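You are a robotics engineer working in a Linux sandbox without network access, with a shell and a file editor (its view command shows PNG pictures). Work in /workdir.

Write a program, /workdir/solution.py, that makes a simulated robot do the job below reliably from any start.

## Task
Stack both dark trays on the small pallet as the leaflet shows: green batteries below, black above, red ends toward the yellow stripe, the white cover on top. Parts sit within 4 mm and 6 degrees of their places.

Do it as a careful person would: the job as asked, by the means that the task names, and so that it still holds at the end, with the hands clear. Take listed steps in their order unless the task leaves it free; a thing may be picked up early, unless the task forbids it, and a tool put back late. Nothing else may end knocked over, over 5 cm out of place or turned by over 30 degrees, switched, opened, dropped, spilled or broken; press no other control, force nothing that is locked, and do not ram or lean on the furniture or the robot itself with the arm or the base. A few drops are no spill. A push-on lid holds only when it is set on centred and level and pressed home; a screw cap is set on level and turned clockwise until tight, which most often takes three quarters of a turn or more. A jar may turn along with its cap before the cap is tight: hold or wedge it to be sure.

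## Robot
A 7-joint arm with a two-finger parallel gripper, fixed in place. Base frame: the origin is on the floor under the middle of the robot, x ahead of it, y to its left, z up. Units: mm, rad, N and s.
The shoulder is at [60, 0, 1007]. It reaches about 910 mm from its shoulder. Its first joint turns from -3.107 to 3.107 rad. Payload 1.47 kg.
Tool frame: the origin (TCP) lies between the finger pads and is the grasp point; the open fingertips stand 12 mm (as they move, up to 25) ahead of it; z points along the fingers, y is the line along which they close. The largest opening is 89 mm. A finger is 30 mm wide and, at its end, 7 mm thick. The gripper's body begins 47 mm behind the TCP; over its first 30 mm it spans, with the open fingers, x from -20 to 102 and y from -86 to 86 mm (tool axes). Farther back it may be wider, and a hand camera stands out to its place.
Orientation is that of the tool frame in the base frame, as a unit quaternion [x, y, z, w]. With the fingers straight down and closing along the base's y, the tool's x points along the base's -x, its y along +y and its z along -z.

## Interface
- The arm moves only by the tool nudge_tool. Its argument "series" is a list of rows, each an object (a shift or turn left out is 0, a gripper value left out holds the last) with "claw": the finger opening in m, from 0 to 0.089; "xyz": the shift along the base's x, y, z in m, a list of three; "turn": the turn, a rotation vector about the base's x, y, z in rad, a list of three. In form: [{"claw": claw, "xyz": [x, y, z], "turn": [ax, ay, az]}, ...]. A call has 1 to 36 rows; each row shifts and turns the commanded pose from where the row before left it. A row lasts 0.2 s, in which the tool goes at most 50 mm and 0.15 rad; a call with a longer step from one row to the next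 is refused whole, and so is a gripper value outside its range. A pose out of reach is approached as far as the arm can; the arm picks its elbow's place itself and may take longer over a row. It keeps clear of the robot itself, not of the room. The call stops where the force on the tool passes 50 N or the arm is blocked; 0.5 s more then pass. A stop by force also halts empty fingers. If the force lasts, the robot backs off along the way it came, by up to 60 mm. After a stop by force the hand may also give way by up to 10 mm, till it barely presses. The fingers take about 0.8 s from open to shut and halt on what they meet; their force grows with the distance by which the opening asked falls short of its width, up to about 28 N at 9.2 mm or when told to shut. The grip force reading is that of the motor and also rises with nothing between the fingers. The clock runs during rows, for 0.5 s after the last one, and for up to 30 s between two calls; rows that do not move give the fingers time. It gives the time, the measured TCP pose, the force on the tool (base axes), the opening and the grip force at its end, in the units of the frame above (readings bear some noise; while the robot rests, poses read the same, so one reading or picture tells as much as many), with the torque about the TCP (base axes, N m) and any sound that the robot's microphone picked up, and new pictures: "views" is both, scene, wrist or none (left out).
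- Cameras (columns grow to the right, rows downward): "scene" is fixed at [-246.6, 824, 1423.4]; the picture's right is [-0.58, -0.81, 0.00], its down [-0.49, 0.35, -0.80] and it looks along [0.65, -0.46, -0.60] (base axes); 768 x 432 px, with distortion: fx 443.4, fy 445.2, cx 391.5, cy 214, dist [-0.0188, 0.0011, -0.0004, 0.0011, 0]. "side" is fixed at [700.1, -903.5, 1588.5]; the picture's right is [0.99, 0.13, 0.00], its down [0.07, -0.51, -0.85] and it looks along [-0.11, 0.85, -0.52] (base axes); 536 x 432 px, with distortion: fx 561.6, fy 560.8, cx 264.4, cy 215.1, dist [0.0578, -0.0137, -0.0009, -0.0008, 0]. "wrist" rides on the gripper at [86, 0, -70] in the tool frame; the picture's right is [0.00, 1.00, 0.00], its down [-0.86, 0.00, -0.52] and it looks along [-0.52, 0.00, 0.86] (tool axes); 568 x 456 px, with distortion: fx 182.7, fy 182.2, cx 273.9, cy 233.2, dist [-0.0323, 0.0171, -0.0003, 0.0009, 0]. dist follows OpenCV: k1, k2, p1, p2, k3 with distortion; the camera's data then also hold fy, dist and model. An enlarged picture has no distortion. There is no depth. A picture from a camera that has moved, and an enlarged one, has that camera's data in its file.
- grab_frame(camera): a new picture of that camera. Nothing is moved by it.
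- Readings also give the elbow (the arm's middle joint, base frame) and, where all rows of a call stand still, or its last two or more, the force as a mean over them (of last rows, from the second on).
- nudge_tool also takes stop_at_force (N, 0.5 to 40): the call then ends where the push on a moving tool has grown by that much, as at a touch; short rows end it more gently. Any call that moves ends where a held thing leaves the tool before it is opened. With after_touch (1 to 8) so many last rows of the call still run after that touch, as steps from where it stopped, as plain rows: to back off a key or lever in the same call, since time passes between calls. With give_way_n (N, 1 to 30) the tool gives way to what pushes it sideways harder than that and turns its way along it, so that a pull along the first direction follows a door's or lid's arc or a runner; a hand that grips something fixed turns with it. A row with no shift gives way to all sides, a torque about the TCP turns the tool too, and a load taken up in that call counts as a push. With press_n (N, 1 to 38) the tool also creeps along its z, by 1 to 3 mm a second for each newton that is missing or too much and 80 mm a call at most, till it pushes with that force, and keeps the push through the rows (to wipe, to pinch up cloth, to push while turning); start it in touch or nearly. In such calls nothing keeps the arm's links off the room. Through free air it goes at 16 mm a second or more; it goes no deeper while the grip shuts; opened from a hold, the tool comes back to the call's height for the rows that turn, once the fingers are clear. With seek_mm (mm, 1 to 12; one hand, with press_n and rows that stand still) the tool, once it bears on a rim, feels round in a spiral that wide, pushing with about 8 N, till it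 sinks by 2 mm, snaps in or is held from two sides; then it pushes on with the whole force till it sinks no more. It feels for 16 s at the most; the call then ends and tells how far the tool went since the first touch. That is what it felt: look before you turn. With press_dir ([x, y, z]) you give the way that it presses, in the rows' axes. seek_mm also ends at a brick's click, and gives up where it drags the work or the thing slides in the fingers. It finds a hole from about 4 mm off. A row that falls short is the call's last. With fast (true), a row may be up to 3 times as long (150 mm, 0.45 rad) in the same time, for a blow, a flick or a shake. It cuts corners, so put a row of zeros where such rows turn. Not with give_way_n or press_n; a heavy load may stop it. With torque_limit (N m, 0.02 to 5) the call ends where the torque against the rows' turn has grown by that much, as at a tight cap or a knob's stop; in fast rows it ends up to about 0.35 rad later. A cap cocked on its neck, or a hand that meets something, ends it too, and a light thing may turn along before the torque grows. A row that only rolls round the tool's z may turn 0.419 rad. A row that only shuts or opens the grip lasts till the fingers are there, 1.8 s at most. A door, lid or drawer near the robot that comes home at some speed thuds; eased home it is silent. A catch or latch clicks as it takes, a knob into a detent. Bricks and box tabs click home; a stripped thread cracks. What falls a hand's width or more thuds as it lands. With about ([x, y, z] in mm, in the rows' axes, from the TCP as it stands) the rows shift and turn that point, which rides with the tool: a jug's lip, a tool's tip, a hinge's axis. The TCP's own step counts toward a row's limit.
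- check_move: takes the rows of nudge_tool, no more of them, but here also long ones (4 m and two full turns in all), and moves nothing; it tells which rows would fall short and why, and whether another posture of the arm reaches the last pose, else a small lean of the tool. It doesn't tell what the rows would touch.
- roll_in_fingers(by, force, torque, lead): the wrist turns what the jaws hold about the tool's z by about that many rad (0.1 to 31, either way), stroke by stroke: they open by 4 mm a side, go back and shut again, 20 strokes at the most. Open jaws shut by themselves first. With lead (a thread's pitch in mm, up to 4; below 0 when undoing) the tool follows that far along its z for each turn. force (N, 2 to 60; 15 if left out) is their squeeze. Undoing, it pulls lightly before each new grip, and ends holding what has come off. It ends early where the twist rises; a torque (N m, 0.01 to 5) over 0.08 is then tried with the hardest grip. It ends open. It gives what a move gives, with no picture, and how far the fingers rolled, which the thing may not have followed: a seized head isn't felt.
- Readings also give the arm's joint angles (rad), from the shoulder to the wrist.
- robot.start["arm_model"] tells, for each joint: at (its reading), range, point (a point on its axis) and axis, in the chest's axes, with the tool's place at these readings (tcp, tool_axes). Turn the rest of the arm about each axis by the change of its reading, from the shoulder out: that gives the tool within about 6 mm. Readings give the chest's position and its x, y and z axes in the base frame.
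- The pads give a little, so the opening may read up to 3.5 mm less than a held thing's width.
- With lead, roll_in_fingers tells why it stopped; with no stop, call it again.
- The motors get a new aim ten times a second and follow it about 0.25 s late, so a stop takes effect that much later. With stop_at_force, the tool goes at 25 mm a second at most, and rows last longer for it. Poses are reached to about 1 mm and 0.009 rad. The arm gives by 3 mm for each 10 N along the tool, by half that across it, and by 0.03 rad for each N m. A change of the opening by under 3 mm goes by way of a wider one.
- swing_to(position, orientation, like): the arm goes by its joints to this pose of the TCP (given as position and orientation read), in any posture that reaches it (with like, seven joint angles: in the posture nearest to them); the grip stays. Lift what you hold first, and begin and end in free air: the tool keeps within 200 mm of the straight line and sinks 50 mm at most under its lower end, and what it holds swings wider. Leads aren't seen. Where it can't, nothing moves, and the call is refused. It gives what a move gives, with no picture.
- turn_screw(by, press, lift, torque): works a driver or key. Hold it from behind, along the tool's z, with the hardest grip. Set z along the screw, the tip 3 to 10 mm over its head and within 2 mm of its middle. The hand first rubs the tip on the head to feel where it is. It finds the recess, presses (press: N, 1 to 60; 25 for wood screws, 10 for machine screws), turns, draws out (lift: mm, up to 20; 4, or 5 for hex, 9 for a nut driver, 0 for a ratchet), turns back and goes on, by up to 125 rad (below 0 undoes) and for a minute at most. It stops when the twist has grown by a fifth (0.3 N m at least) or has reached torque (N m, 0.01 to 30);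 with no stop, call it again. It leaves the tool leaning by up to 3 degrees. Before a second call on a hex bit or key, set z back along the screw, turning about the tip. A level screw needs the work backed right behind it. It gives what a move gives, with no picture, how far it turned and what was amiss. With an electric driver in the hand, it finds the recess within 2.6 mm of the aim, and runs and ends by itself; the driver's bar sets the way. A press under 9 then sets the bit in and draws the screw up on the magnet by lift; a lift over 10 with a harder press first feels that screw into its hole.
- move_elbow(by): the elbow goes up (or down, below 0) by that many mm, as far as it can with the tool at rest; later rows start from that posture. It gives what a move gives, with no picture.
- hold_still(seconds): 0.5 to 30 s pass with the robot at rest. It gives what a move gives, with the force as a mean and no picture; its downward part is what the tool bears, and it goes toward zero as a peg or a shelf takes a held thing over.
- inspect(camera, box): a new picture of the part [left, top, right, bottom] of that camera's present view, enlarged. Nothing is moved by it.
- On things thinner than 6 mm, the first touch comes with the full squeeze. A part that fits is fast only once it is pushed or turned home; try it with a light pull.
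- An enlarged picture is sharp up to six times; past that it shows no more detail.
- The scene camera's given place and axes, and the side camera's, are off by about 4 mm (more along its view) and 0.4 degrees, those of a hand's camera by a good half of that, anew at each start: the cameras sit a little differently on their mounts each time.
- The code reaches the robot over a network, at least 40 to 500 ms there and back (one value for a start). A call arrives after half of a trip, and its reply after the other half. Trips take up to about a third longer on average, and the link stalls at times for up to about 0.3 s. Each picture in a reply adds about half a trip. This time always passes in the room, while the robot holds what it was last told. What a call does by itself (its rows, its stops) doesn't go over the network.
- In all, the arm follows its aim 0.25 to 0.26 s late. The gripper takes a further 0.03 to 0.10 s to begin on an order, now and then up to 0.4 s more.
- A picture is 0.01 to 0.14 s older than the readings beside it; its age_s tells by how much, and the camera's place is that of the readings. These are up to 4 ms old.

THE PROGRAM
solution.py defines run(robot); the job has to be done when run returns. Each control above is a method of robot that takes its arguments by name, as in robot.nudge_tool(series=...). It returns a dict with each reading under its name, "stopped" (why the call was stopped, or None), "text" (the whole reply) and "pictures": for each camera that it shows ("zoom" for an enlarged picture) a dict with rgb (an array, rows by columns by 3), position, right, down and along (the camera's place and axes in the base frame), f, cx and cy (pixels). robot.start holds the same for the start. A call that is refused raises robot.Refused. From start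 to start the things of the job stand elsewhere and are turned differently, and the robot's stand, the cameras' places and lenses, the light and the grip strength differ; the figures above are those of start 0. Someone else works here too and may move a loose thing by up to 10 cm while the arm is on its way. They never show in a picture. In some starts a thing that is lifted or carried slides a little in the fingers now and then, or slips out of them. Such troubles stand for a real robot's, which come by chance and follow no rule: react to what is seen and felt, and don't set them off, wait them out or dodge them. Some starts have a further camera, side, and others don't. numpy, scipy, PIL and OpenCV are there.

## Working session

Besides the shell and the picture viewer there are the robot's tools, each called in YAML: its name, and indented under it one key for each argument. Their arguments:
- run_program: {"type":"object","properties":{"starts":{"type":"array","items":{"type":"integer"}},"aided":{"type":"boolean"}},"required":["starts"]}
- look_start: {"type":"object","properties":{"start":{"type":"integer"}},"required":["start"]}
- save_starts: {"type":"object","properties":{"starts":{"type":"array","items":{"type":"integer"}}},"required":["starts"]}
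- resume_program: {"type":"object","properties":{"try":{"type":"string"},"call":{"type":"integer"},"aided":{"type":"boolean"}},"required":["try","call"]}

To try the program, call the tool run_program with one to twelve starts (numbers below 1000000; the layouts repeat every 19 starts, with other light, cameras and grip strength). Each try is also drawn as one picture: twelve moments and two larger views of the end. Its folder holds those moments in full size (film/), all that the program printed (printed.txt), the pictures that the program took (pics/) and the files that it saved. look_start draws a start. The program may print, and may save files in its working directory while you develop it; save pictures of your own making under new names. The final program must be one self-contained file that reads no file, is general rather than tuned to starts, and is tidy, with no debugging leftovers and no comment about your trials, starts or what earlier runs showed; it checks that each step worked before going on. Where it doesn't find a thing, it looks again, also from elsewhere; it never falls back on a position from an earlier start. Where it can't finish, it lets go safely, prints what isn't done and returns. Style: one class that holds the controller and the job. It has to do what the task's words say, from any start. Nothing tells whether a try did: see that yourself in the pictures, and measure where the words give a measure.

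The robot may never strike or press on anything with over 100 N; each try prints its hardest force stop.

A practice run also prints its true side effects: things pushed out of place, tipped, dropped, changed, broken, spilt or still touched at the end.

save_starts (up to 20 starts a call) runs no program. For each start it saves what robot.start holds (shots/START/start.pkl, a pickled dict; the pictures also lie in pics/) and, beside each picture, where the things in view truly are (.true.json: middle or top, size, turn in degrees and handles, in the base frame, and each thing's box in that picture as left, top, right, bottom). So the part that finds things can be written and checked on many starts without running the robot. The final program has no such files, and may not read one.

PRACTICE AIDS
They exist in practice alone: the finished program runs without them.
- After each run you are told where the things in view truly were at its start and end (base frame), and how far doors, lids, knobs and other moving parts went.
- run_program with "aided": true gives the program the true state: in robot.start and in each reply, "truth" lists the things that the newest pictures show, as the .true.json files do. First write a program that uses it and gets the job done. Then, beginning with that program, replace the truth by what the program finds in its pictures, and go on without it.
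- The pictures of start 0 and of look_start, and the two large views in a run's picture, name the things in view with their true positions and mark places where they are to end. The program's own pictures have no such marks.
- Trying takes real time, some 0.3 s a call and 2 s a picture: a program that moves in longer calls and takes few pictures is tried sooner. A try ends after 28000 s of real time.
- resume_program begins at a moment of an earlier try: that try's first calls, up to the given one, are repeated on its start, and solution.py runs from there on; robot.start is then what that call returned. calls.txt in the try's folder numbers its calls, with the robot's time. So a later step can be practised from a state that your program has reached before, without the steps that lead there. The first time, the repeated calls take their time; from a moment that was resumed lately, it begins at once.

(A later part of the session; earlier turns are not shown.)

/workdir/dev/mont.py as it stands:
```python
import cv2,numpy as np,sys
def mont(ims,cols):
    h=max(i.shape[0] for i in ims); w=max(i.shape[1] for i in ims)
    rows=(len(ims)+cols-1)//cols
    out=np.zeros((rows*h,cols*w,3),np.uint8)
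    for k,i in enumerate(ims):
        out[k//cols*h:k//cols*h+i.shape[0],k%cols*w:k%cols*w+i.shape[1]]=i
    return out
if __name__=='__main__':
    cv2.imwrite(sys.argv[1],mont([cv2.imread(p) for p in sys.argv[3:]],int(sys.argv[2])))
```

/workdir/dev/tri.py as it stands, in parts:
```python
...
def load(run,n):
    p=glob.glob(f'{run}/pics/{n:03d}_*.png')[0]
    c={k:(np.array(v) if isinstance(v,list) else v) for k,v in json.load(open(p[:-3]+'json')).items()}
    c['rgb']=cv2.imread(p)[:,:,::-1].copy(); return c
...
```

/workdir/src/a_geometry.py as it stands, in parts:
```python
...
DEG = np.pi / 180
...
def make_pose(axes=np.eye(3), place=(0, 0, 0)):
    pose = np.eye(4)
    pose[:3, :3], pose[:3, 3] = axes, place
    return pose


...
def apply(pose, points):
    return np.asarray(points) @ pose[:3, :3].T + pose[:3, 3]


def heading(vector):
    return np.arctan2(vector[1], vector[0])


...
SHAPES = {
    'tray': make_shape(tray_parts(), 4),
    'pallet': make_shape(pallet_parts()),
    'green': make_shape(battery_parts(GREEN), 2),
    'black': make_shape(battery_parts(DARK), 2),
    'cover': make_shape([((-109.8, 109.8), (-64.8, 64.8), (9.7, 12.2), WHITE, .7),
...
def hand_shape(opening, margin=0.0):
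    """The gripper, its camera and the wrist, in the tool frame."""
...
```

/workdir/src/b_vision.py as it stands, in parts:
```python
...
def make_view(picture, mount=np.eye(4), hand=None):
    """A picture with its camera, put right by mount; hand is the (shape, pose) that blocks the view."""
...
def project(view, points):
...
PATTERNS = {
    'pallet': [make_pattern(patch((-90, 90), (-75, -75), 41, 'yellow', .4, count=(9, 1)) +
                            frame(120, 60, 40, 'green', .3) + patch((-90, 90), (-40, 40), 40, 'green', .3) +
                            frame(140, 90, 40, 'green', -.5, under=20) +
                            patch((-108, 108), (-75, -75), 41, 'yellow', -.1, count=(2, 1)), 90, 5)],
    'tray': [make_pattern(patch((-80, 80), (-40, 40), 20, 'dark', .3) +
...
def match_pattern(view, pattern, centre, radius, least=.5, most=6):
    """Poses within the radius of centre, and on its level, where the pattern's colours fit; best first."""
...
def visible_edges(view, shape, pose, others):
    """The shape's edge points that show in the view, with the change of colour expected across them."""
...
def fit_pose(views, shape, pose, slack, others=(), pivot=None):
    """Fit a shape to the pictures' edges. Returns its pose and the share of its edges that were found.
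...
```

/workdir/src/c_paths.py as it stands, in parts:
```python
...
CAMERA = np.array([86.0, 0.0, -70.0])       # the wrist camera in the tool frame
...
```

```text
truly, at the end (base frame, mm): dark pocket tray middle [365.0, 559.0, 780.0], turned 142.0 degrees; slim green battery middle [241.0, 297.0, 769.0], turned -129.0 degrees; slim green battery middle [291.0, 470.0, 769.0], turned -35.0 degrees; slim green battery middle [199.0, 367.0, 769.0], turned -145.0 degrees; slim green battery middle [167.0, 554.0, 769.0], turned -90.0 degrees; dark pocket tray middle [804.0, 149.0, 780.0], turned 89.0 degrees; slim black battery middle [725.0, -133.0, 769.0], turned -138.0 degrees; slim black battery middle [572.0, 50.0, 769.0], turned 21.0 degrees; slim black battery middle [605.0, -33.0, 769.0], turned -165.0 degrees; slim black battery middle [706.0, -58.0, 769.0], turned 42.0 degrees; stack cover middle [439.0, 196.0, 759.0], turned -45.0 degrees; small pallet middle [548.0, 336.0, 763.0], turned -45.0 degrees
err [ 0.  -0.7  3.5] [ 0.1 -0.1 -0. ] j [0.62, 0.33, 0.0, 1.58, -0.0, 1.22, 0.0] elbow [177.3, 82.5, 1266.8] tw 0.0 spare 109
pallet [550.4 337.9 739.5] 0.9169894853348087
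err [-0.6  0.9 -1.8] [ 0.2 -0.1 -0. ] j [0.6, -0.16, 0.0, 2.46, 0.03, 0.4, -0.04] elbow [65.2, 3.1, 1303.7] tw 0.02 spare 312
err [ 1.  -0.5 -1.3] [-0.1 -0.1 -0.2] j [0.61, 0.44, -0.08, 1.44, 0.03, 1.26, -1.66] elbow [205.5, 92.9, 1253.2] tw 1.64 spare 86
err [-1.   0.5 -0.1] [ 0.4  0.1 -0.1] j [0.27, 0.61, 0.0, 1.28, 0.42, 1.42, -2.03] elbow [266.4, 55.9, 1218.5] tw 1.77 spare 64
err [ 0.8 -0.8 -0.4] [ 0.2 -0.1  0. ] j [1.32, 0.64, -0.55, 1.35, -0.11, 1.32, 1.83] elbow [140.0, 197.7, 1214.0] tw -1.73 spare 72
err [-0.9  0.3  0.2] [ 0.2 -0.1  0.5] j [1.01, 0.46, -0.47, 1.45, 0.22, 1.27, 1.46] elbow [173.6, 134.5, 1250.2] tw -1.6 spare 88
pallet [548.5 335.6 738.3] -45.48114236719009 mount [0.1 0.6 1.8] [-2.4 -1.9 10.4] 0.7475299835205078
err [ 1.9 -0.8  0.1] [0.  0.3 0. ] j [0.49, 0.34, -0.89, 1.42, 0.26, 1.52, 1.4] elbow [192.2, 24.4, 1272.4] tw -1.57 spare 82
err [-1.7 -0.3  0.5] [-0.2 -0.  -0.5] j [0.77, 0.27, -0.68, 1.44, 0.16, 1.49, 1.47] elbow [168.7, 59.3, 1280.8] tw -1.58 spare 86
err [-1.5  1.6  0.3] [0.1 0.1 0.2] j [1.0, 0.24, -0.45, 1.44, 0.11, 1.48, 1.5] elbow [141.3, 87.8, 1279.5] tw -1.57 spare 86
err [ 3.4 -0.8  0.7] [0.1 0.1 0.2] j [1.29, 0.24, -0.3, 1.43, 0.07, 1.48, 1.52] elbow [107.1, 106.3, 1278.9] tw -1.56 spare 84
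err [-1.1  1.7 -1.7] [-0.1  0.  -0.3] j [1.52, 0.23, -0.06, 1.44, 0.01, 1.48, 1.57] elbow [67.9, 116.5, 1282.6] tw -1.58 spare 85
err [-0.3  2.1  2.4] [ 0.2  0.  -0. ] j [1.62, 0.39, -0.28, 1.73, 0.12, 1.04, 2.87] elbow [64.9, 161.2, 1259.8] tw -2.95 spare 138
err [-1.2 -4.  -1. ] [-0.1 -0.   0.2] j [1.58, -0.2, -0.37, 2.44, -0.09, 0.9, -2.47] elbow [78.5, -11.1, 1303.6] tw 2.55 spare 305
err [-1.1  0.8 -4.7] [-0.1 -0.1 -0.1] j [1.44, 0.7, -0.54, 1.32, 0.36, 1.22, -0.03] elbow [115.7, 219.3, 1202.6] tw -0.17 spare 69
err [1.6 1.2 4.5] [-0.1  0.  -0. ] j [1.47, -0.07, -0.98, 2.31, -0.08, 0.88, 1.32] elbow [103.3, 5.5, 1301.8] tw -1.26 spare 271
err [ 1.2 -2.4 -4.9] [0.1 0.  0.2] j [0.44, 1.07, -0.65, 0.77, 0.62, 1.19, 0.01] elbow [325.3, 90.7, 1110.2] tw -0.21 spare 12
err [ 0.9 -0.9  1.2] [-0.   0.2  0.1] j [0.83, 0.3, -0.79, 1.95, 0.25, 1.0, -0.45] elbow [167.5, 63.2, 1278.0] tw 0.27 spare 185
err [-0.9  1.3  3.2] [-0.2  0.3 -0.4] j [0.92, 0.66, -1.22, 1.78, 0.66, 1.19, 2.39] elbow [215.9, 123.2, 1227.9] tw -2.83 spare 156

start 28: the program ran to its end; ended at 100 s after 44 calls; force stops 0; side effects: none; picture: runs/008_start28/film.png
truly, at the start (base frame, mm): dark pocket tray middle [335.0, 649.0, 780.0], turned -45.0 degrees; slim green battery middle [341.0, 368.0, 769.0], turned 50.0 degrees; slim green battery middle [324.0, 472.0, 769.0], turned 77.0 degrees; slim green battery middle [199.0, 420.0, 769.0], turned 46.0 degrees; slim green battery middle [216.0, 526.0, 769.0], turned 137.0 degrees; dark pocket tray middle [825.0, 140.0, 780.0], turned -6.0 degrees; slim black battery middle [529.0, 72.0, 769.0], turned 53.0 degrees; slim black battery middle [771.0, -90.0, 769.0], turned 47.0 degrees; slim black battery middle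 [612.0, 25.0, 769.0], turned -10.0 degrees; slim black battery middle [640.0, -64.0, 769.0], turned 49.0 degrees; stack cover middle [409.0, 201.0, 759.0], turned -52.0 degrees; small pallet middle [548.0, 336.0, 763.0], turned -45.0 degrees
truly, at the end (base frame, mm): dark pocket tray middle [335.0, 649.0, 780.0], turned -45.0 degrees; slim green battery middle [341.0, 368.0, 769.0], turned 50.0 degrees; slim green battery middle [324.0, 472.0, 769.0], turned 77.0 degrees; slim green battery middle [199.0, 420.0, 769.0], turned 46.0 degrees; slim green battery middle [216.0, 526.0, 769.0], turned 137.0 degrees; dark pocket tray middle [825.0, 140.0, 780.0], turned -6.0 degrees; slim black battery middle [529.0, 72.0, 769.0], turned 53.0 degrees; slim black battery middle [771.0, -90.0, 769.0], turned 47.0 degrees; slim black battery middle [612.0, 25.0, 769.0], turned -10.0 degrees; slim black battery middle [640.0, -64.0, 769.0], turned 49.0 degrees; stack cover middle [409.0, 201.0, 759.0], turned -52.0 degrees; small pallet middle [548.0, 336.0, 763.0], turned -45.0 degrees
err [1.2 0.4 1. ] [0.2 0.1 0.1] j [0.54, 0.32, 0.04, 1.61, -0.01, 1.21, 0.0] elbow [181.2, 73.4, 1268.9] tw 0.0 spare 115
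pallet [548.  337.8 737.5] 0.942061281337047
err [-2.3 -0.6 -0.8] [-0.2  0.   0.1] j [0.55, -0.17, 0.07, 2.47, -0.03, 0.4, 0.07] elbow [63.2, 6.9, 1305.3] tw -0.04 spare 315
err [ 1.1 -0.1 -0.7] [ 0.   0.3 -0.3] j [0.57, 0.43, -0.03, 1.46, 0.01, 1.25, -1.59] elbow [203.3, 90.7, 1252.3] tw 1.59 spare 88
err [ 0.7 -0.9  1.4] [ 0.2 -0.2  0. ] j [0.24, 0.57, 0.04, 1.36, 0.4, 1.36, -1.99] elbow [255.0, 46.9, 1226.0] tw 1.73 spare 76
err [-0.4  0.9  0.3] [ 0.2 -0.  -0.3] j [1.27, 0.67, -0.49, 1.29, -0.12, 1.37, 1.88] elbow [146.6, 198.9, 1211.0] tw -1.79 spare 62
err [0.3 1.4 0.3] [-0.2 -0.1  0.1] j [0.98, 0.47, -0.42, 1.45, 0.19, 1.27, 1.54] elbow [173.7, 131.2, 1245.2] tw -1.65 spare 87
pallet [548.6 336.4 738.9] -44.370913708030045 mount [ 2.1 -1.6 -2. ] [ -8.6   3.  -12.4] 0.8912155628204346
err [-0.1 -2.4  1.6] [ 0.1 -0.3  0.4] j [0.38, 0.3, -0.8, 1.43, 0.22, 1.5, 1.42] elbow [183.6, 8.5, 1277.8] tw -1.56 spare 85
err [-0.4  1.5  0.3] [-0.2  0.1 -0.4] j [0.7, 0.27, -0.65, 1.44, 0.16, 1.49, 1.47] elbow [172.3, 50.4, 1277.6] tw -1.58 spare 85
err [ 1.8 -1.8 -1.7] [ 0.4 -0.1 -0.1] j [0.93, 0.24, -0.43, 1.45, 0.1, 1.47, 1.5] elbow [146.0, 80.9, 1279.2] tw -1.57 spare 87
err [-0.1  0.7  1.1] [-0.2 -0.   0. ] j [1.24, 0.24, -0.29, 1.43, 0.06, 1.49, 1.53] elbow [111.6, 108.3, 1280.7] tw -1.57 spare 83
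err [0.5 1.3 0.3] [-0.4 -0.2  0.3] j [1.46, 0.23, -0.06, 1.43, 0.01, 1.49, 1.56] elbow [74.6, 118.2, 1279.0] tw -1.57 spare 83
err [-0.3 -0.9  0. ] [-0.4 -0.1 -0.1] j [1.18, 0.32, 0.12, 1.81, -0.05, 1.02, -1.08] elbow [110.4, 130.7, 1266.3] tw 1.11 spare 154
err [ 2.1 -1.4 -1.3] [ 0.  -0.1  0.1] j [1.09, -0.01, 0.15, 2.25, 0.0, 0.9, 0.44] elbow [74.7, 45.7, 1300.6] tw -0.44 spare 256
err [-2.7  1.8  1.8] [ 0.2  0.1 -0.2] j [1.11, 0.96, 0.15, 0.77, -0.13, 1.38, 0.44] elbow [171.1, 244.0, 1131.7] tw -0.39 spare 12
err [-2.3 -0.8 -2.4] [-0.2  0.4  0.1] j [0.72, -0.12, -0.2, 2.41, -0.03, 0.85, 1.45] elbow [77.7, 4.6, 1302.9] tw -1.43 spare 299
err [1.4 1.  0.5] [-0.3  0.   0.2] j [0.18, 1.02, 0.0, 0.75, -0.01, 1.04, -1.29] elbow [332.4, 47.3, 1114.7] tw 1.29 spare 10
err [ 0.5 -1.1 -1. ] [-0.1  0.1  0.1] j [0.2, 0.09, -0.05, 2.12, 0.0, 0.93, -0.78] elbow [135.2, 12.9, 1293.9] tw 0.78 spare 224
err [ 0.5 -0.6  1.9] [ 0.2 -0.4  0. ] j [0.23, 0.33, -0.21, 1.8, 0.08, 1.01, 0.16] elbow [199.9, 21.7, 1266.2] tw -0.22 spare 152

start 30: the program ran to its end; ended at 74 s after 44 calls; force stops 0; side effects: none; picture: runs/008_start30/film.png
truly, at the start (base frame, mm): dark pocket tray middle [385.0, 613.0, 780.0], turned 63.0 degrees; slim green battery middle [116.0, 635.0, 769.0], turned 19.0 degrees; slim green battery middle [262.0, 390.0, 769.0], turned 4.0 degrees; slim green battery middle [148.0, 495.0, 769.0], turned 143.0 degrees; slim green battery middle [44.0, 486.0, 769.0], turned -80.0 degrees; dark pocket tray middle [813.0, 124.0, 780.0], turned -128.0 degrees; slim black battery middle [532.0, 64.0, 769.0], turned 51.0 degrees; slim black battery middle [658.0, 205.0, 769.0], turned -53.0 degrees; slim black battery middle [633.0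, 31.0, 769.0], turned -144.0 degrees; slim black battery middle [666.0, -83.0, 769.0], turned 59.0 degrees; stack cover middle [426.0, 195.0, 759.0], turned -59.0 degrees
truly, at the end (base frame, mm): dark pocket tray middle [385.0, 613.0, 780.0], turned 63.0 degrees; slim green battery middle [116.0, 635.0, 769.0], turned 19.0 degrees; slim green battery middle [262.0, 390.0, 769.0], turned 4.0 degrees; slim green battery middle [148.0, 495.0, 769.0], turned 143.0 degrees; slim green battery middle [44.0, 486.0, 769.0], turned -80.0 degrees; dark pocket tray middle [813.0, 124.0, 780.0], turned -128.0 degrees; slim black battery middle [532.0, 64.0, 769.0], turned 51.0 degrees; slim black battery middle [658.0, 205.0, 769.0], turned -53.0 degrees; slim black battery middle [633.0, 31.0, 769.0], turned -144.0 degrees; slim black battery middle [666.0, -83.0, 769.0], turned 59.0 degrees; stack cover middle [426.0, 195.0, 759.0], turned -59.0 degrees; small pallet middle [513.0, 371.0, 763.0], turned -45.0 degrees
err [0.5 0.4 0.4] [0.1 0.1 0.1] j [0.71, 0.3, -0.04, 1.64, 0.01, 1.21, -0.01] elbow [162.7, 85.5, 1270.8] tw 0.0 spare 120
pallet [513.3 372.1 740.1] 0.8880222841225625
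err [-1.4 -0.1 -0.3] [ 0.   0.  -0.1] j [0.72, -0.19, -0.02, 2.49, -0.03, 0.41, 0.04] elbow [57.0, -3.2, 1303.1] tw -0.01 spare 320
err [ 0.7 -0.2 -0.8] [ 0.1 -0.3  0.1] j [0.7, 0.4, -0.08, 1.5, 0.03, 1.24, -1.64] elbow [185.2, 101.9, 1257.4] tw 1.62 spare 96
err [0.6 0.1 0.8] [0.1 0.1 0.1] j [0.36, 0.56, -0.02, 1.36, 0.43, 1.39, -2.02] elbow [247.6, 69.4, 1228.7] tw 1.75 spare 75
err [0.3 0.6 1.4] [ 0.5 -0.3 -0.3] j [1.37, 0.61, -0.49, 1.36, -0.15, 1.34, 1.88] elbow [124.8, 200.1, 1222.5] tw -1.77 spare 73
err [-1.4  1.8 -1. ] [-0.2  0.1  0.3] j [1.07, 0.43, -0.42, 1.49, 0.18, 1.26, 1.52] elbow [156.7, 133.5, 1254.7] tw -1.63 spare 94
pallet [512.3 370.7 737.2] -44.096384771881226 mount [-1.7 -0.7  2.3] [ -3.6  11.2 -15. ] 0.8109490871429443
err [ 2.3 -2.2  1.1] [ 0.3 -0.2 -0.1] j [0.47, 0.3, -0.79, 1.42, 0.22, 1.5, 1.42] elbow [185.1, 24.0, 1274.9] tw -1.57 spare 83
err [-0.5  0.7  0.8] [-0.3 -0.  -0. ] j [0.79, 0.26, -0.63, 1.44, 0.15, 1.49, 1.47] elbow [166.8, 60.1, 1280.7] tw -1.57 spare 85
err [ 0.3  1.1 -1.1] [-0.3  0.2 -0.3] j [1.02, 0.25, -0.41, 1.43, 0.1, 1.49, 1.51] elbow [139.8, 89.8, 1281.1] tw -1.58 spare 84
err [-0.4 -1.2  0. ] [-0.1  0.   0.1] j [1.31, 0.22, -0.25, 1.44, 0.06, 1.48, 1.53] elbow [102.1, 109.5, 1281.3] tw -1.57 spare 86
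err [-0.2 -0.4  0.1] [ 0.1 -0.  -0. ] j [1.53, 0.22, -0.01, 1.44, 0.0, 1.48, 1.57] elbow [67.1, 114.5, 1282.8] tw -1.57 spare 86
err [ 0.2  0.3 -0.2] [-0.2 -0.1 -0. ] j [1.7, 0.13, -0.1, 2.07, 0.01, 0.94, 2.99] elbow [53.5, 88.9, 1291.1] tw -3.0 spare 213
err [-0.1  0.2  0.7] [-0.1  0.2 -0.1] j [1.45, 0.64, 0.04, 1.32, -0.02, 1.18, 1.16] elbow [84.7, 213.5, 1211.7] tw -1.15 spare 68
err [0.4 0.7 0.2] [ 0.2 -0.1  0. ] j [1.12, 0.94, -0.09, 0.8, 0.07, 1.4, 1.53] elbow [180.0, 238.9, 1135.4] tw -1.55 spare 13
err [-1.2 -0.7  0.3] [-0.2  0.1  0.4] j [0.82, -0.08, -0.33, 2.37, -0.04, 0.86, 1.54] elbow [88.7, 5.7, 1303.5] tw -1.51 spare 287
err [ 1.9 -1.2 -0.5] [ 0.3  0.1 -0.2] j [0.62, 0.66, -0.42, 1.35, 0.28, 1.19, 1.1] elbow [248.7, 107.9, 1209.1] tw -1.26 spare 73
err [-0.8  0.2 -2. ] [ 0.  -0.1  0.1] j [0.3, 1.0, -0.32, 0.8, 0.3, 1.1, 0.72] elbow [326.2, 61.7, 1120.6] tw -0.83 spare 14
err [-0.1  1.2  2.7] [-0.1  0.1 -0.2] j [0.33, 0.09, -0.19, 2.11, 0.02, 0.94, -0.76] elbow [137.2, 14.1, 1292.8] tw 0.75 spare 222

start 31: the program ran to its end; ended at 100 s after 47 calls; force stops 0; side effects: none; picture: runs/008_start31/film.png
truly, at the start (base frame, mm): dark pocket tray middle [294.0, 588.0, 780.0], turned 29.0 degrees; slim green battery middle [205.0, 352.0, 769.0], turned 64.0 degrees; slim green battery middle [71.0, 443.0, 769.0], turned -71.0 degrees; slim green battery middle [181.0, 719.0, 769.0], turned -173.0 degrees; slim green battery middle [42.0, 622.0, 769.0], turned 178.0 degrees; dark pocket tray middle [788.0, 119.0, 780.0], turned -44.0 degrees; slim black battery middle [421.0, 114.0, 769.0], turned 66.0 degrees; slim black battery middle [633.0, 89.0, 769.0], turned -57.0 degrees; slim black battery middle [499.0, 52.0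, 769.0], turned -136.0 degrees; slim black battery middle [435.0, -7.0, 769.0], turned -53.0 degrees; stack cover middle [304.0, 230.0, 759.0], turned -48.0 degrees; small pallet middle [442.0, 371.0, 763.0], turned -45.0 degrees
truly, at the end (base frame, mm): dark pocket tray middle [294.0, 588.0, 780.0], turned 29.0 degrees; slim green battery middle [205.0, 352.0, 769.0], turned 64.0 degrees; slim green battery middle [71.0, 443.0, 769.0], turned -71.0 degrees; slim green battery middle [181.0, 719.0, 769.0], turned -173.0 degrees; slim green battery middle [42.0, 622.0, 769.0], turned 178.0 degrees; dark pocket tray middle [788.0, 119.0, 780.0], turned -44.0 degrees; slim black battery middle [421.0, 114.0, 769.0], turned 66.0 degrees; slim black battery middle [633.0, 89.0, 769.0], turned -57.0 degrees; slim black battery middle [499.0, 52.0, 769.0], turned -136.0 degrees; slim black battery middle [435.0, -7.0, 769.0], turned -53.0 degrees; stack cover middle [304.0, 230.0, 759.0], turned -48.0 degrees; small pallet middle [442.0, 371.0, 763.0], turned -45.0 degrees; calculator middle [997.0, 247.0, 750.0], turned -53.0 degrees
err [-0.2  0.9 -0.7] [-0.2 -0.2 -0.2] j [0.63, 0.12, 0.15, 1.88, -0.03, 1.14, 0.02] elbow [129.9, 61.2, 1288.9] tw -0.01 spare 168
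pallet [444.6 372.2 739. ] 0.9604456824512532
err [0.5 0.2 1.6] [-0.  -0.2 -0. ] j [0.65, -0.38, 0.13, 2.65, 0.1, 0.43, -0.06] elbow [6.6, -28.3, 1298.8] tw -0.0 spare 365
err [-0.6 -1.7 -1.2] [-0.1  0.   0. ] j [0.77, 0.22, -0.07, 1.76, 0.02, 1.17, -1.64] elbow [145.1, 75.9, 1282.1] tw 1.63 spare 143
err [ 1.2  0.3 -0.2] [ 0.  -0.3 -0.2] j [0.47, 0.39, -0.09, 1.63, 0.45, 1.32, -2.1] elbow [200.4, 68.5, 1260.4] tw 1.77 spare 121
err [-1.5  0.2 -0.2] [ 0.  -0.2 -0.1] j [1.22, 0.39, -0.09, 1.63, -0.39, 1.31, 2.07] elbow [123.7, 149.6, 1257.7] tw -1.78 spare 121
err [0.1 0.1 0.3] [0.  0.1 0.4] j [0.92, 0.22, -0.11, 1.75, 0.03, 1.17, 1.6] elbow [131.5, 88.6, 1282.1] tw -1.62 spare 141
pallet [441.7 371.  738.3] -45.172955993105525 mount [-0.6  1.1  1.8] [-3.  -2.2  1.7] 1.5994281768798828
err [-1.2  1.  -1.5] [-0.  -0.3 -0.5] j [0.35, 0.24, -0.49, 1.46, 0.11, 1.47, 1.51] elbow [177.8, 15.0, 1281.0] tw -1.58 spare 89
err [ 2.2 -1.4 -0.6] [-0.2 -0.   0.2] j [0.58, 0.24, -0.28, 1.43, 0.06, 1.48, 1.52] elbow [167.4, 50.7, 1278.3] tw -1.56 spare 84
err [ 0.1 -0.1  2.5] [-0.  -0.1 -0.2] j [0.88, 0.22, -0.14, 1.43, 0.03, 1.49, 1.56] elbow [140.0, 86.6, 1281.7] tw -1.57 spare 84
err [-0.3  0.2 -0.6] [-0.2  0.   0.4] j [1.12, 0.22, 0.08, 1.44, -0.02, 1.48, 1.58] elbow [106.7, 106.7, 1284.3] tw -1.56 spare 85
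err [ 0.2 -0.2  0.4] [-0.   0.1 -0.3] j [1.35, 0.23, 0.3, 1.44, -0.06, 1.48, 1.62] elbow [68.1, 116.7, 1280.5] tw -1.58 spare 85
err [-0.6  1.7 -0.6] [-0.2  0.   0.1] j [1.16, 0.67, 0.62, 1.4, -0.4, 1.2, -1.28] elbow [119.4, 209.5, 1209.3] tw 1.51 spare 81
err [ 0.9 -0.5  0.3] [0.3 0.1 0.2] j [1.14, -0.02, 0.41, 2.25, 0.01, 0.91, 2.77] elbow [56.4, 49.6, 1300.5] tw -2.78 spare 256
err [-1.1  1.5 -0.1] [ 0.3 -0.  -0.4] j [0.92, 0.64, 0.39, 1.35, -0.25, 1.19, -0.74] elbow [171.9, 183.6, 1211.8] tw 0.87 spare 72
err [ 1.8 -0.1 -0.3] [-0.2  0.2  0.5] j [0.54, -0.35, 0.21, 2.62, 0.1, 0.87, -1.64] elbow [12.5, -16.4, 1300.7] tw 1.56 spare 357
err [-1.3 -0.4  0.6] [-0.2 -0.  -0.1] j [0.21, -0.23, 0.1, 2.47, 0.02, 0.9, -0.86] elbow [40.6, 0.9, 1303.1] tw 0.84 spare 314
err [ 0.3  0.3 -1. ] [ 0.  -0.3 -0.3] j [0.15, 0.96, 0.03, 0.8, -0.02, 1.21, -0.63] elbow [328.6, 41.7, 1131.0] tw 0.64 spare 13
err [0.8 0.7 0.7] [-0.1 -0.1  0.1] j [0.35, 0.43, -0.23, 1.66, 0.11, 1.06, 1.08] elbow [223.8, 44.4, 1253.5] tw -1.15 spare 124

start 34: the program ran to its end; ended at 83 s after 45 calls; force stops 0; side effects: none; picture: runs/008_start34/film.png
truly, at the start (base frame, mm): dark pocket tray middle [696.0, 263.0, 780.0], turned -79.0 degrees; slim green battery middle [513.0, 191.0, 769.0], turned 43.0 degrees; slim green battery middle [390.0, 172.0, 769.0], turned -99.0 degrees; slim green battery middle [397.0, 331.0, 769.0], turned -31.0 degrees; slim green battery middle [530.0, 368.0, 769.0], turned -140.0 degrees; dark pocket tray middle [699.0, -378.0, 780.0], turned 79.0 degrees; slim black battery middle [471.0, -349.0, 769.0], turned 0.0 degrees; slim black battery middle [439.0, -220.0, 769.0], turned -37.0 degrees; slim black battery middle [524.0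, -503.0, 769.0], turned 88.0 degrees; slim black battery middle [407.0, -428.0, 769.0], turned -139.0 degrees; stack cover middle [432.0, -13.0, 759.0], turned -98.0 degrees
truly, at the end (base frame, mm): dark pocket tray middle [696.0, 263.0, 780.0], turned -79.0 degrees; slim green battery middle [513.0, 191.0, 769.0], turned 43.0 degrees; slim green battery middle [390.0, 172.0, 769.0], turned -99.0 degrees; slim green battery middle [397.0, 331.0, 769.0], turned -31.0 degrees; slim green battery middle [530.0, 368.0, 769.0], turned -140.0 degrees; dark pocket tray middle [699.0, -378.0, 780.0], turned 79.0 degrees; slim black battery middle [471.0, -349.0, 769.0], turned 0.0 degrees; slim black battery middle [439.0, -220.0, 769.0], turned -37.0 degrees; slim black battery middle [524.0, -503.0, 769.0], turned 88.0 degrees; slim black battery middle [407.0, -428.0, 769.0], turned -139.0 degrees; stack cover middle [432.0, -13.0, 759.0], turned -98.0 degrees; small pallet middle [625.0, -50.0, 763.0], turned -90.0 degrees
err [-0.4  0.9  1.6] [ 0.   0.2 -0.1] j [-0.06, 0.2, -0.06, 1.77, 0.01, 1.18, -0.01] elbow [168.4, -12.2, 1282.2] tw -0.0 spare 146
pallet [629.  -48.4 742.2] 0.97378277153558
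err [-0.3 -0.7 -1.8] [ 0.  -0.3  0.3] j [-0.05, -0.24, -0.03, 2.54, -0.06, 0.4, 0.08] elbow [37.3, 0.9, 1303.6] tw -0.03 spare 334
err [1.9 0.4 0. ] [-0.2  0.1  0.1] j [0.01, 0.35, -0.17, 1.57, 0.06, 1.23, -1.63] elbow [209.7, -6.6, 1263.2] tw 1.59 spare 107
err [-0.7 -0.7  1.1] [ 0.1  0.1 -0.1] j [-0.33, 0.49, -0.14, 1.47, 0.48, 1.37, -2.05] elbow [231.4, -65.4, 1238.8] tw 1.73 spare 94
err [-0.5  0.7 -0.1] [ 0.  -0.4  0.2] j [0.58, 0.56, -0.44, 1.42, -0.19, 1.34, 1.93] elbow [233.0, 88.6, 1228.3] tw -1.79 spare 83
err [-0.3  0.8  1.6] [ 0.1  0.1 -0.2] j [0.3, 0.37, -0.4, 1.56, 0.15, 1.24, 1.56] elbow [211.5, 24.7, 1264.7] tw -1.66 spare 106
pallet [624.6 -49.9 738.6] -89.8545041433024 mount [0.8 2.  5.1] [ 1.1  4.9 -3. ] 0.8020474910736084
err [ 1.7 -0.2 -0.9] [-0.   0.1  0.2] j [-0.31, 0.3, -0.78, 1.44, 0.21, 1.5, 1.43] elbow [163.9, -76.2, 1279.2] tw -1.57 spare 85
err [-1.6 -1.2  0.3] [-0.3  0.3 -0.2] j [-0.04, 0.26, -0.6, 1.44, 0.14, 1.49, 1.48] elbow [176.7, -34.6, 1282.9] tw -1.57 spare 85
err [-0.3 -1.1  0.8] [ 0.1 -0.2  0.1] j [0.21, 0.23, -0.39, 1.44, 0.09, 1.48, 1.51] elbow [178.2, 6.8, 1280.0] tw -1.57 spare 86
err [-0.1  2.1 -2.9] [ 0.   0.2 -0. ] j [0.46, 0.23, -0.18, 1.44, 0.04, 1.48, 1.55] elbow [167.7, 40.0, 1281.3] tw -1.58 spare 86
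err [ 1.3 -0.3  0.9] [ 0.1  0.1 -0.1] j [0.7, 0.22, 0.02, 1.44, -0.0, 1.48, 1.57] elbow [149.3, 75.2, 1277.9] tw -1.57 spare 84
err [-1.1 -0.4  1.6] [-0.2  0.1  0. ] j [0.7, 0.08, 0.08, 2.13, -0.01, 0.94, 1.33] elbow [114.9, 46.8, 1295.7] tw -1.32 spare 226
err [ 0.4  0.5 -1.1] [-0.   0.1  0.1] j [0.79, 0.49, -0.16, 1.57, 0.08, 1.09, 3.06] elbow [192.7, 122.5, 1240.7] tw -3.11 spare 107
err [ 1.  -1.8  0.9] [ 0.1 -0.2  0.1] j [0.31, 0.89, 0.16, 0.88, -0.12, 1.37, 0.24] elbow [307.1, 88.2, 1148.7] tw -0.19 spare 19
err [-2.1  1.6  1.6] [-0.2  0.4 -0.1] j [-0.09, -0.22, 0.06, 2.51, 0.01, 0.87, -1.47] elbow [47.6, 3.8, 1305.4] tw 1.46 spare 325
err [ 3.  -0.1 -0.9] [-0.   0.2  0.2] j [-0.44, -0.02, -0.08, 2.25, -0.0, 0.91, 0.13] elbow [100.9, -24.3, 1298.8] tw -0.12 spare 256
err [-2.4  0.5 -1.5] [ 0.1 -0.1  0.1] j [-0.55, 0.96, 0.02, 0.82, -0.02, 1.18, -0.34] elbow [291.5, -137.6, 1135.1] tw 0.34 spare 15
err [ 3.5 -0.3  1. ] [-0.2  0.  -0.2] j [-0.69, 0.3, -0.01, 1.85, 0.0, 1.0, -0.7] elbow [164.4, -86.1, 1270.3] tw 0.7 spare 161

start 35: the program ran to its end; ended at 91 s after 47 calls; force stops 0; side effects: none; picture: runs/008_start35/film.png
truly, at the start (base frame, mm): dark pocket tray middle [205.0, 698.0, 780.0], turned 137.0 degrees; slim green battery middle [135.0, 445.0, 769.0], turned 76.0 degrees; slim green battery middle [191.0, 394.0, 769.0], turned -142.0 degrees; slim green battery middle [-18.0, 609.0, 769.0], turned -126.0 degrees; slim green battery middle [39.0, 539.0, 769.0], turned 57.0 degrees; dark pocket tray middle [704.0, 261.0, 780.0], turned 5.0 degrees; slim black battery middle [445.0, 192.0, 769.0], turned -73.0 degrees; slim black battery middle [385.0, 137.0, 769.0], turned -40.0 degrees; slim black battery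 middle [497.0, 83.0, 769.0], turned 27.0 degrees; slim black battery middle [584.0, 61.0, 769.0], turned 37.0 degrees; stack cover middle [310.0, 310.0, 759.0], turned -45.0 degrees
truly, at the end (base frame, mm): dark pocket tray middle [205.0, 698.0, 780.0], turned 137.0 degrees; slim green battery middle [135.0, 445.0, 769.0], turned 76.0 degrees; slim green battery middle [191.0, 394.0, 769.0], turned -142.0 degrees; slim green battery middle [-18.0, 609.0, 769.0], turned -126.0 degrees; slim green battery middle [39.0, 539.0, 769.0], turned 57.0 degrees; dark pocket tray middle [704.0, 261.0, 780.0], turned 5.0 degrees; slim black battery middle [445.0, 192.0, 769.0], turned -73.0 degrees; slim black battery middle [385.0, 137.0, 769.0], turned -40.0 degrees; slim black battery middle [497.0, 83.0, 769.0], turned 27.0 degrees; slim black battery middle [584.0, 61.0, 769.0], turned 37.0 degrees; stack cover middle [310.0, 310.0, 759.0], turned -45.0 degrees; calculator middle [997.0, 318.0, 750.0], turned -53.0 degrees; small pallet middle [442.0, 442.0, 763.0], turned -45.0 degrees; leaflet middle [616.0, 695.0, 873.0], turned -46.0 degrees
err [-0.2  0.  -0.1] [ 0.1 -0.1  0. ] j [0.87, 0.27, -0.0, 1.68, 0.0, 1.19, -0.0] elbow [140.3, 97.7, 1276.4] tw 0.0 spare 127
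pallet [444.  439.7 741.6] 0.9615598885793868
err [ 1.4  0.3 -0.1] [ 0.1 -0.3  0. ] j [0.85, -0.2, -0.0, 2.49, 0.0, 0.41, -0.02] elbow [57.7, -2.2, 1307.3] tw 0.01 spare 321
err [-1.6 -0.1  1. ] [-0.1  0.3 -0. ] j [0.85, 0.39, -0.06, 1.5, 0.02, 1.26, -1.64] elbow [167.1, 120.3, 1259.1] tw 1.63 spare 96
err [-0.8  1.7 -0.3] [ 0.1 -0.1  0.1] j [0.52, 0.56, -0.0, 1.36, 0.42, 1.39, -2.03] elbow [235.4, 99.1, 1226.0] tw 1.76 spare 75
err [ 1.1 -1.9 -0.6] [ 0.4  0.2 -0.3] j [1.52, 0.58, -0.46, 1.4, -0.18, 1.32, 1.88] elbow [93.8, 199.3, 1227.0] tw -1.75 spare 80
err [-0.5  0.3  0.1] [ 0.  -0.2 -0. ] j [1.23, 0.41, -0.4, 1.51, 0.16, 1.25, 1.51] elbow [131.1, 143.4, 1259.3] tw -1.61 spare 98
pallet [442.3 442.5 737.5] -43.69180818303322 mount [-2.4 -3.1  2.3] [ -0.7   5.3 -22.5] 1.5383422374725342
err [ 1.4 -0.4  0.1] [ 0.2  0.1 -0. ] j [0.69, 0.31, -0.83, 1.43, 0.23, 1.5, 1.42] elbow [177.3, 48.5, 1275.8] tw -1.57 spare 84
err [-0.6 -1.5  0.8] [-0.4 -0.3 -0.2] j [0.96, 0.26, -0.61, 1.44, 0.14, 1.48, 1.48] elbow [151.6, 81.2, 1279.7] tw -1.57 spare 86
err [-1.4 -1.5 -0.5] [-0.3  0.1  0.2] j [1.19, 0.23, -0.39, 1.44, 0.08, 1.48, 1.51] elbow [121.2, 96.9, 1282.0] tw -1.57 spare 86
err [-0.1  4.1 -0.8] [0.2 0.1 0.1] j [1.47, 0.24, -0.22, 1.43, 0.06, 1.48, 1.54] elbow [84.2, 117.4, 1281.1] tw -1.57 spare 83
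err [ 1.3 -1.4 -1.3] [-0.1  0.1 -0.2] j [1.68, 0.22, 0.02, 1.45, -0.0, 1.47, 1.57] elbow [47.9, 114.4, 1281.9] tw -1.57 spare 87
err [ 4.  -0.4  4. ] [ 0.3  0.  -0.1] j [1.39, 0.56, 0.4, 1.48, -0.24, 1.14, -2.25] elbow [74.3, 196.5, 1229.0] tw 2.39 spare 93
err [-3.9  0.3 -1.4] [0.1 0.1 0.2] j [1.6, 0.29, 0.02, 1.86, -0.01, 0.99, 0.62] elbow [55.7, 132.9, 1271.9] tw -0.62 spare 164
err [ 2.   0.2 -0.8] [ 0.   0.1 -0.1] j [1.36, 0.96, 0.0, 0.78, -0.0, 1.33, 0.55] elbow [118.5, 263.0, 1132.4] tw -0.54 spare 12
err [-0.2  2.  -0.2] [ 0.1  0.1 -0. ] j [0.99, -0.13, -0.09, 2.42, -0.01, 0.85, -1.45] elbow [74.6, 10.4, 1301.1] tw 1.46 spare 301
err [-0.7 -2.   0.5] [-0.2  0.  -0. ] j [0.45, -0.06, 0.01, 2.29, -0.0, 0.91, 1.74] elbow [89.4, 16.2, 1303.3] tw -1.73 spare 267
err [ 0.2  0.  -1.2] [ 0.1  0.2 -0.1] j [0.52, -0.31, -0.12, 2.55, -0.04, 0.9, 1.13] elbow [28.6, -24.1, 1300.0] tw -1.1 spare 336
err [-2.  -0.7  0.7] [0.1 0.2 0.1] j [0.42, 0.93, -0.07, 0.81, 0.06, 1.4, -1.3] elbow [305.0, 103.9, 1140.4] tw 1.27 spare 14

start 36: the program ran to its end; ended at 86 s after 44 calls; force stops 0; side effects: none; picture: runs/008_start36/film.png
truly, at the start (base frame, mm): dark pocket tray middle [709.0, 373.0, 780.0], turned 106.0 degrees; slim green battery middle [376.0, 340.0, 769.0], turned -121.0 degrees; slim green battery middle [333.0, 250.0, 769.0], turned 15.0 degrees; slim green battery middle [299.0, 484.0, 769.0], turned 135.0 degrees; slim green battery middle [434.0, 463.0, 769.0], turned 132.0 degrees; dark pocket tray middle [553.0, -273.0, 780.0], turned -87.0 degrees; slim black battery middle [397.0, -171.0, 769.0], turned 11.0 degrees; slim black battery middle [252.0, -222.0, 769.0], turned 82.0 degrees; slim black battery middle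 [505.0, -450.0, 769.0], turned 93.0 degrees; slim black battery middle [385.0, -404.0, 769.0], turned 112.0 degrees; stack cover middle [341.0, 40.0, 759.0], turned -85.0 degrees
truly, at the end (base frame, mm): dark pocket tray middle [709.0, 373.0, 780.0], turned 106.0 degrees; slim green battery middle [376.0, 340.0, 769.0], turned -121.0 degrees; slim green battery middle [333.0, 250.0, 769.0], turned 15.0 degrees; slim green battery middle [299.0, 484.0, 769.0], turned 135.0 degrees; slim green battery middle [434.0, 463.0, 769.0], turned 132.0 degrees; dark pocket tray middle [553.0, -273.0, 780.0], turned -87.0 degrees; slim black battery middle [397.0, -171.0, 769.0], turned 11.0 degrees; slim black battery middle [252.0, -222.0, 769.0], turned 82.0 degrees; slim black battery middle [505.0, -450.0, 769.0], turned 93.0 degrees; slim black battery middle [385.0, -404.0, 769.0], turned 112.0 degrees; stack cover middle [341.0, 40.0, 759.0], turned -85.0 degrees; calculator middle [830.0, -430.0, 750.0], turned -98.0 degrees
err [-1.6  1.3  2.1] [-0.3  0.1 -0. ] j [0.16, -0.16, -0.05, 2.18, -0.01, 1.12, 0.01] elbow [66.6, -0.0, 1304.5] tw -0.0 spare 239
pallet [523.1  49.  737. ] 0.944533333333333
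err [ 2.8 -0.2 -3.6] [0.1 0.2 0. ] j [0.1, -0.64, 0.0, 2.86, 0.0, 0.49, -0.0] elbow [-75.6, -15.3, 1274.0] tw -0.0 spare 426
err [-1.4 -0.9  0.6] [ 0.2 -0.1 -0.1] j [0.46, -0.02, -0.42, 2.05, -0.0, 1.11, -1.63] elbow [106.7, -1.5, 1300.7] tw 1.63 spare 206
err [-0.2  1.   0.9] [-0.2 -0.2  0.4] j [0.22, 0.2, -0.56, 1.91, 0.52, 1.3, -2.23] elbow [167.3, -4.1, 1284.2] tw 1.81 spare 181
err [-1.1 -0.4  0.3] [-0.3 -0.3 -0.1] j [0.16, 0.19, 0.39, 1.92, -0.49, 1.29, 2.21] elbow [155.1, 35.4, 1285.2] tw -1.8 spare 182
err [-0.1 -1.4  0.3] [ 0.1  0.1 -0.3] j [-0.08, -0.01, 0.24, 2.04, 0.0, 1.11, 1.63] elbow [106.6, 8.4, 1303.8] tw -1.64 spare 205
pallet [525.2  49.2 739.2] -90.22230353439708 mount [-0.8 -0.8 -3.2] [-0.5  2.3  1.1] 2.004716396331787
err [1.1 3.9 0.6] [0.2 0.2 0.2] j [-0.53, 0.22, -0.23, 1.44, 0.05, 1.49, 1.54] elbow [154.3, -68.2, 1281.4] tw -1.57 spare 85
err [-1.9 -1.7  3.7] [-0.1  0.1 -0.1] j [-0.28, 0.22, -0.05, 1.44, 0.01, 1.49, 1.56] elbow [169.3, -36.6, 1284.3] tw -1.57 spare 84
err [ 1.4 -3.6 -3.2] [-0.1 -0.3  0.2] j [-0.02, 0.22, 0.13, 1.46, -0.03, 1.46, 1.58] elbow [171.7, 5.4, 1281.4] tw -1.56 spare 88
err [ 1.5  2.2 -0.7] [0.2 0.  0. ] j [0.26, 0.24, 0.32, 1.43, -0.07, 1.48, 1.62] elbow [168.9, 47.0, 1279.4] tw -1.57 spare 84
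err [-1.3  1.6 -0.1] [ 0.   0.1 -0.2] j [0.52, 0.25, 0.5, 1.44, -0.12, 1.49, 1.66] elbow [149.1, 81.6, 1276.8] tw -1.58 spare 85
err [-1.4 -1.1  0.2] [-0.3 -0.2  0.1] j [0.35, 0.42, 0.87, 1.85, -0.37, 1.05, -0.99] elbow [188.1, 93.2, 1258.7] tw 1.24 spare 164
err [ 2.2 -3.1  0.1] [0.4 0.1 0.3] j [0.28, 0.6, 0.78, 1.58, -0.45, 1.14, -1.15] elbow [239.8, 91.2, 1227.8] tw 1.42 spare 112
err [-2.   1.7 -1.3] [ 0.1  0.3 -0.1] j [0.37, 1.01, 0.37, 0.78, -0.34, 1.19, 0.36] elbow [308.7, 117.2, 1119.9] tw -0.25 spare 12
err [2.7 1.  0.1] [ 0.2 -0.1 -0.2] j [-0.19, -0.58, 0.34, 2.77, 0.23, 0.93, -1.7] elbow [-55.2, 40.4, 1280.8] tw 1.51 spare 402
err [-1.2  0.1  2.6] [0.2 0.1 0.2] j [-0.69, -0.24, 0.21, 2.46, 0.06, 0.91, -0.72] elbow [50.3, 19.6, 1303.1] tw 0.67 spare 313
err [ 1.4 -1.5 -3.9] [ 0.  -0.3 -0.1] j [-0.73, 0.38, 0.26, 1.74, -0.11, 1.03, -0.49] elbow [185.4, -95.7, 1260.9] tw 0.56 spare 140
err [-2.1  0.5  3.5] [ 0.  -0.2 -0. ] j [-1.06, 0.63, 0.38, 1.37, -0.24, 1.18, -2.28] elbow [178.4, -177.4, 1214.4] tw 2.42 spare 75
```

```bash
cd /workdir/dev; cat > lib.py <<'E'
import pickle,glob,time,sys,json,os,re
import numpy as np,cv2
from mont import mont
np.set_printoptions(precision=1,suppress=True,linewidth=160)
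def src(*names):
    return ''.join(open(f'/workdir/src/{n}.py').read() for n in names)
def load_log(d):
    log=pickle.load(open(f'{d}/log.pkl','rb'))
    for i,(n,k,o) in enumerate(log):
        for c,p in o['pictures'].items(): p['path']=f'{d}/pics/{i:03d}_{c}.png'
    return log
def pic(p):
    p=dict(p); p['rgb']=cv2.imread(p['path'])[:,:,::-1].copy(); return p
def kind_of(name): return next((k for k in ('tray','green','black','cover','pallet','leaflet') if k in name),None)
def truth(log):
    T={}
    for n,k,o in log:
        for t in o.get('truth',[]) or []: T[(t['name'],tuple(t['centre']))]=t
    return list(T.values())
E
cat > common.py <<'E'
from lib import *
exec(src('a_geometry','b_vision','c_paths'))
def views_of(d,mount=None):
    log=load_log(d); out=[]
    if mount is None: mount=pickle.load(open(f'{d}/cal.pkl','rb'))[1]
    for i,(n,k,o) in enumerate(log):
        if 'position' in o: tool=make_pose(Rotation.from_quat(o['orientation']).as_matrix(),o['position']); w=o['width']
        for c,p in o['pictures'].items():
            if i and c in('wrist','zoom'):
                v=make_view(pic(p),mount,(hand_shape(round(w),3),tool)); v.call=i; v.cam=c; v.tool=tool; out.append(v)
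    return log,out
def draw(v,items,scale=1):
    im=cv2.resize(v.rgb[:,:,::-1].astype(np.uint8),None,fx=scale,fy=scale)
    for shape,pose,col in items:
        e=visible_edges(v,shape,pose,[])
        for p in project(v,apply(pose,e.points)): cv2.circle(im,tuple(int(a) for a in np.rint((p+.5)*scale-.5)),0,col,-1)
    return im
E
cat > t_det.py <<'E'
from common import *
D=sorted(glob.glob('runs/008_*'))+['runs/007_start0']
kinds=sys.argv[1].split(',')
for d in D:
    log,V=views_of(d); T=truth(log); S=[v for v in V if v.cam=='wrist'][:5]; o=''
    for kind in kinds:
        TT=[t for t in T if kind_of(t['name'])==kind]; best=[0]*len(TT); bs=[0]*len(TT); false=[]; t0=time.time()
        for v in S:
            c=apply(v.tool,CAMERA+[-70,0,410]); c[2]=739
            for sc,p in match_pattern(v,PATTERNS[kind][0],c,600 if kind=='leaflet' else 420,.3):
                p2,sup=fit_pose([v],SHAPES[kind],p,np.array([8,8,1,0,0,5*DEG]))
                if kind=='leaflet': p=p2; cen=apply(p2,[0,0,148])
                else: cen=p2[:3,3]
                dd=[norm(cen[:2]-t['centre'][:2]) for t in TT]
                k=np.argmin(dd) if dd else None
                per=360 if kind in('green','black','leaflet') else 180
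                if dd and dd[k]<(30 if kind=='leaflet' else 10) and abs((heading(p2[:3,0])/DEG-TT[k]['yaw']+per/2)%per-per/2)<6:
                    if sc>best[k]: best[k]=sc; bs[k]=sup
                else: false.append((round(float(sc),2),round(float(sup),2),v.call,round(min(dd+[999]))))
        o+=f" | {kind} {time.time()-t0:.1f}s "+' '.join(f'{a:.2f}/{b:.2f}' for a,b in zip(best,bs))+f' F{sorted(false)[::-1][:3]}'
    print(d[9:],o)
E
python3 t_det.py green,black; python3 t_det.py tray,cover;  python3 t_det.py leaflet
```

```text
[ WARN:0@0.688] global loadsave.cpp:275 findDecoder imread_('runs/008_start20/pics/003_zoom.png'): can't open/read file: check file path/integrity
Traceback (most recent call last):
  File "/workdir/dev/t_det.py", line 5, in <module>
    log,V=views_of(d); T=truth(log); S=[v for v in V if v.cam=='wrist'][:5]; o=''
          ~~~~~~~~^^^
  File "/workdir/dev/common.py", line 10, in views_of
    v=make_view(pic(p),mount,(hand_shape(round(w),3),tool)); v.call=i; v.cam=c; v.tool=tool; out.append(v)
                ~~~^^^
  File "/workdir/dev/lib.py", line 13, in pic
    p=dict(p); p['rgb']=cv2.imread(p['path'])[:,:,::-1].copy(); return p
                        ~~~~~~~~~~~~~~~~~~~~~^^^^^^^^^^
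TypeError: 'NoneType' object is not subscriptable
[ WARN:0@0.641] global loadsave.cpp:275 findDecoder imread_('runs/008_start20/pics/003_zoom.png'): can't open/read file: check file path/integrity
Traceback (most recent call last):
  File "/workdir/dev/t_det.py", line 5, in <module>
    log,V=views_of(d); T=truth(log); S=[v for v in V if v.cam=='wrist'][:5]; o=''
          ~~~~~~~~^^^
  File "/workdir/dev/common.py", line 10, in views_of
    v=make_view(pic(p),mount,(hand_shape(round(w),3),tool)); v.call=i; v.cam=c; v.tool=tool; out.append(v)
                ~~~^^^
  File "/workdir/dev/lib.py", line 13, in pic
    p=dict(p); p['rgb']=cv2.imread(p['path'])[:,:,::-1].copy(); return p
                        ~~~~~~~~~~~~~~~~~~~~~^^^^^^^^^^
TypeError: 'NoneType' object is not subscriptable
[ WARN:0@0.716] global loadsave.cpp:275 findDecoder imread_('runs/008_start20/pics/003_zoom.png'): can't open/read file: check file path/integrity
Traceback (most recent call last):
  File "/workdir/dev/t_det.py", line 5, in <module>
    log,V=views_of(d); T=truth(log); S=[v for v in V if v.cam=='wrist'][:5]; o=''
          ~~~~~~~~^^^
  File "/workdir/dev/common.py", line 10, in views_of
    v=make_view(pic(p),mount,(hand_shape(round(w),3),tool)); v.call=i; v.cam=c; v.tool=tool; out.append(v)
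                ~~~^^^
  File "/workdir/dev/lib.py", line 13, in pic
    p=dict(p); p['rgb']=cv2.imread(p['path'])[:,:,::-1].copy(); return p
                        ~~~~~~~~~~~~~~~~~~~~~^^^^^^^^^^
TypeError: 'NoneType' object is not subscriptable
```

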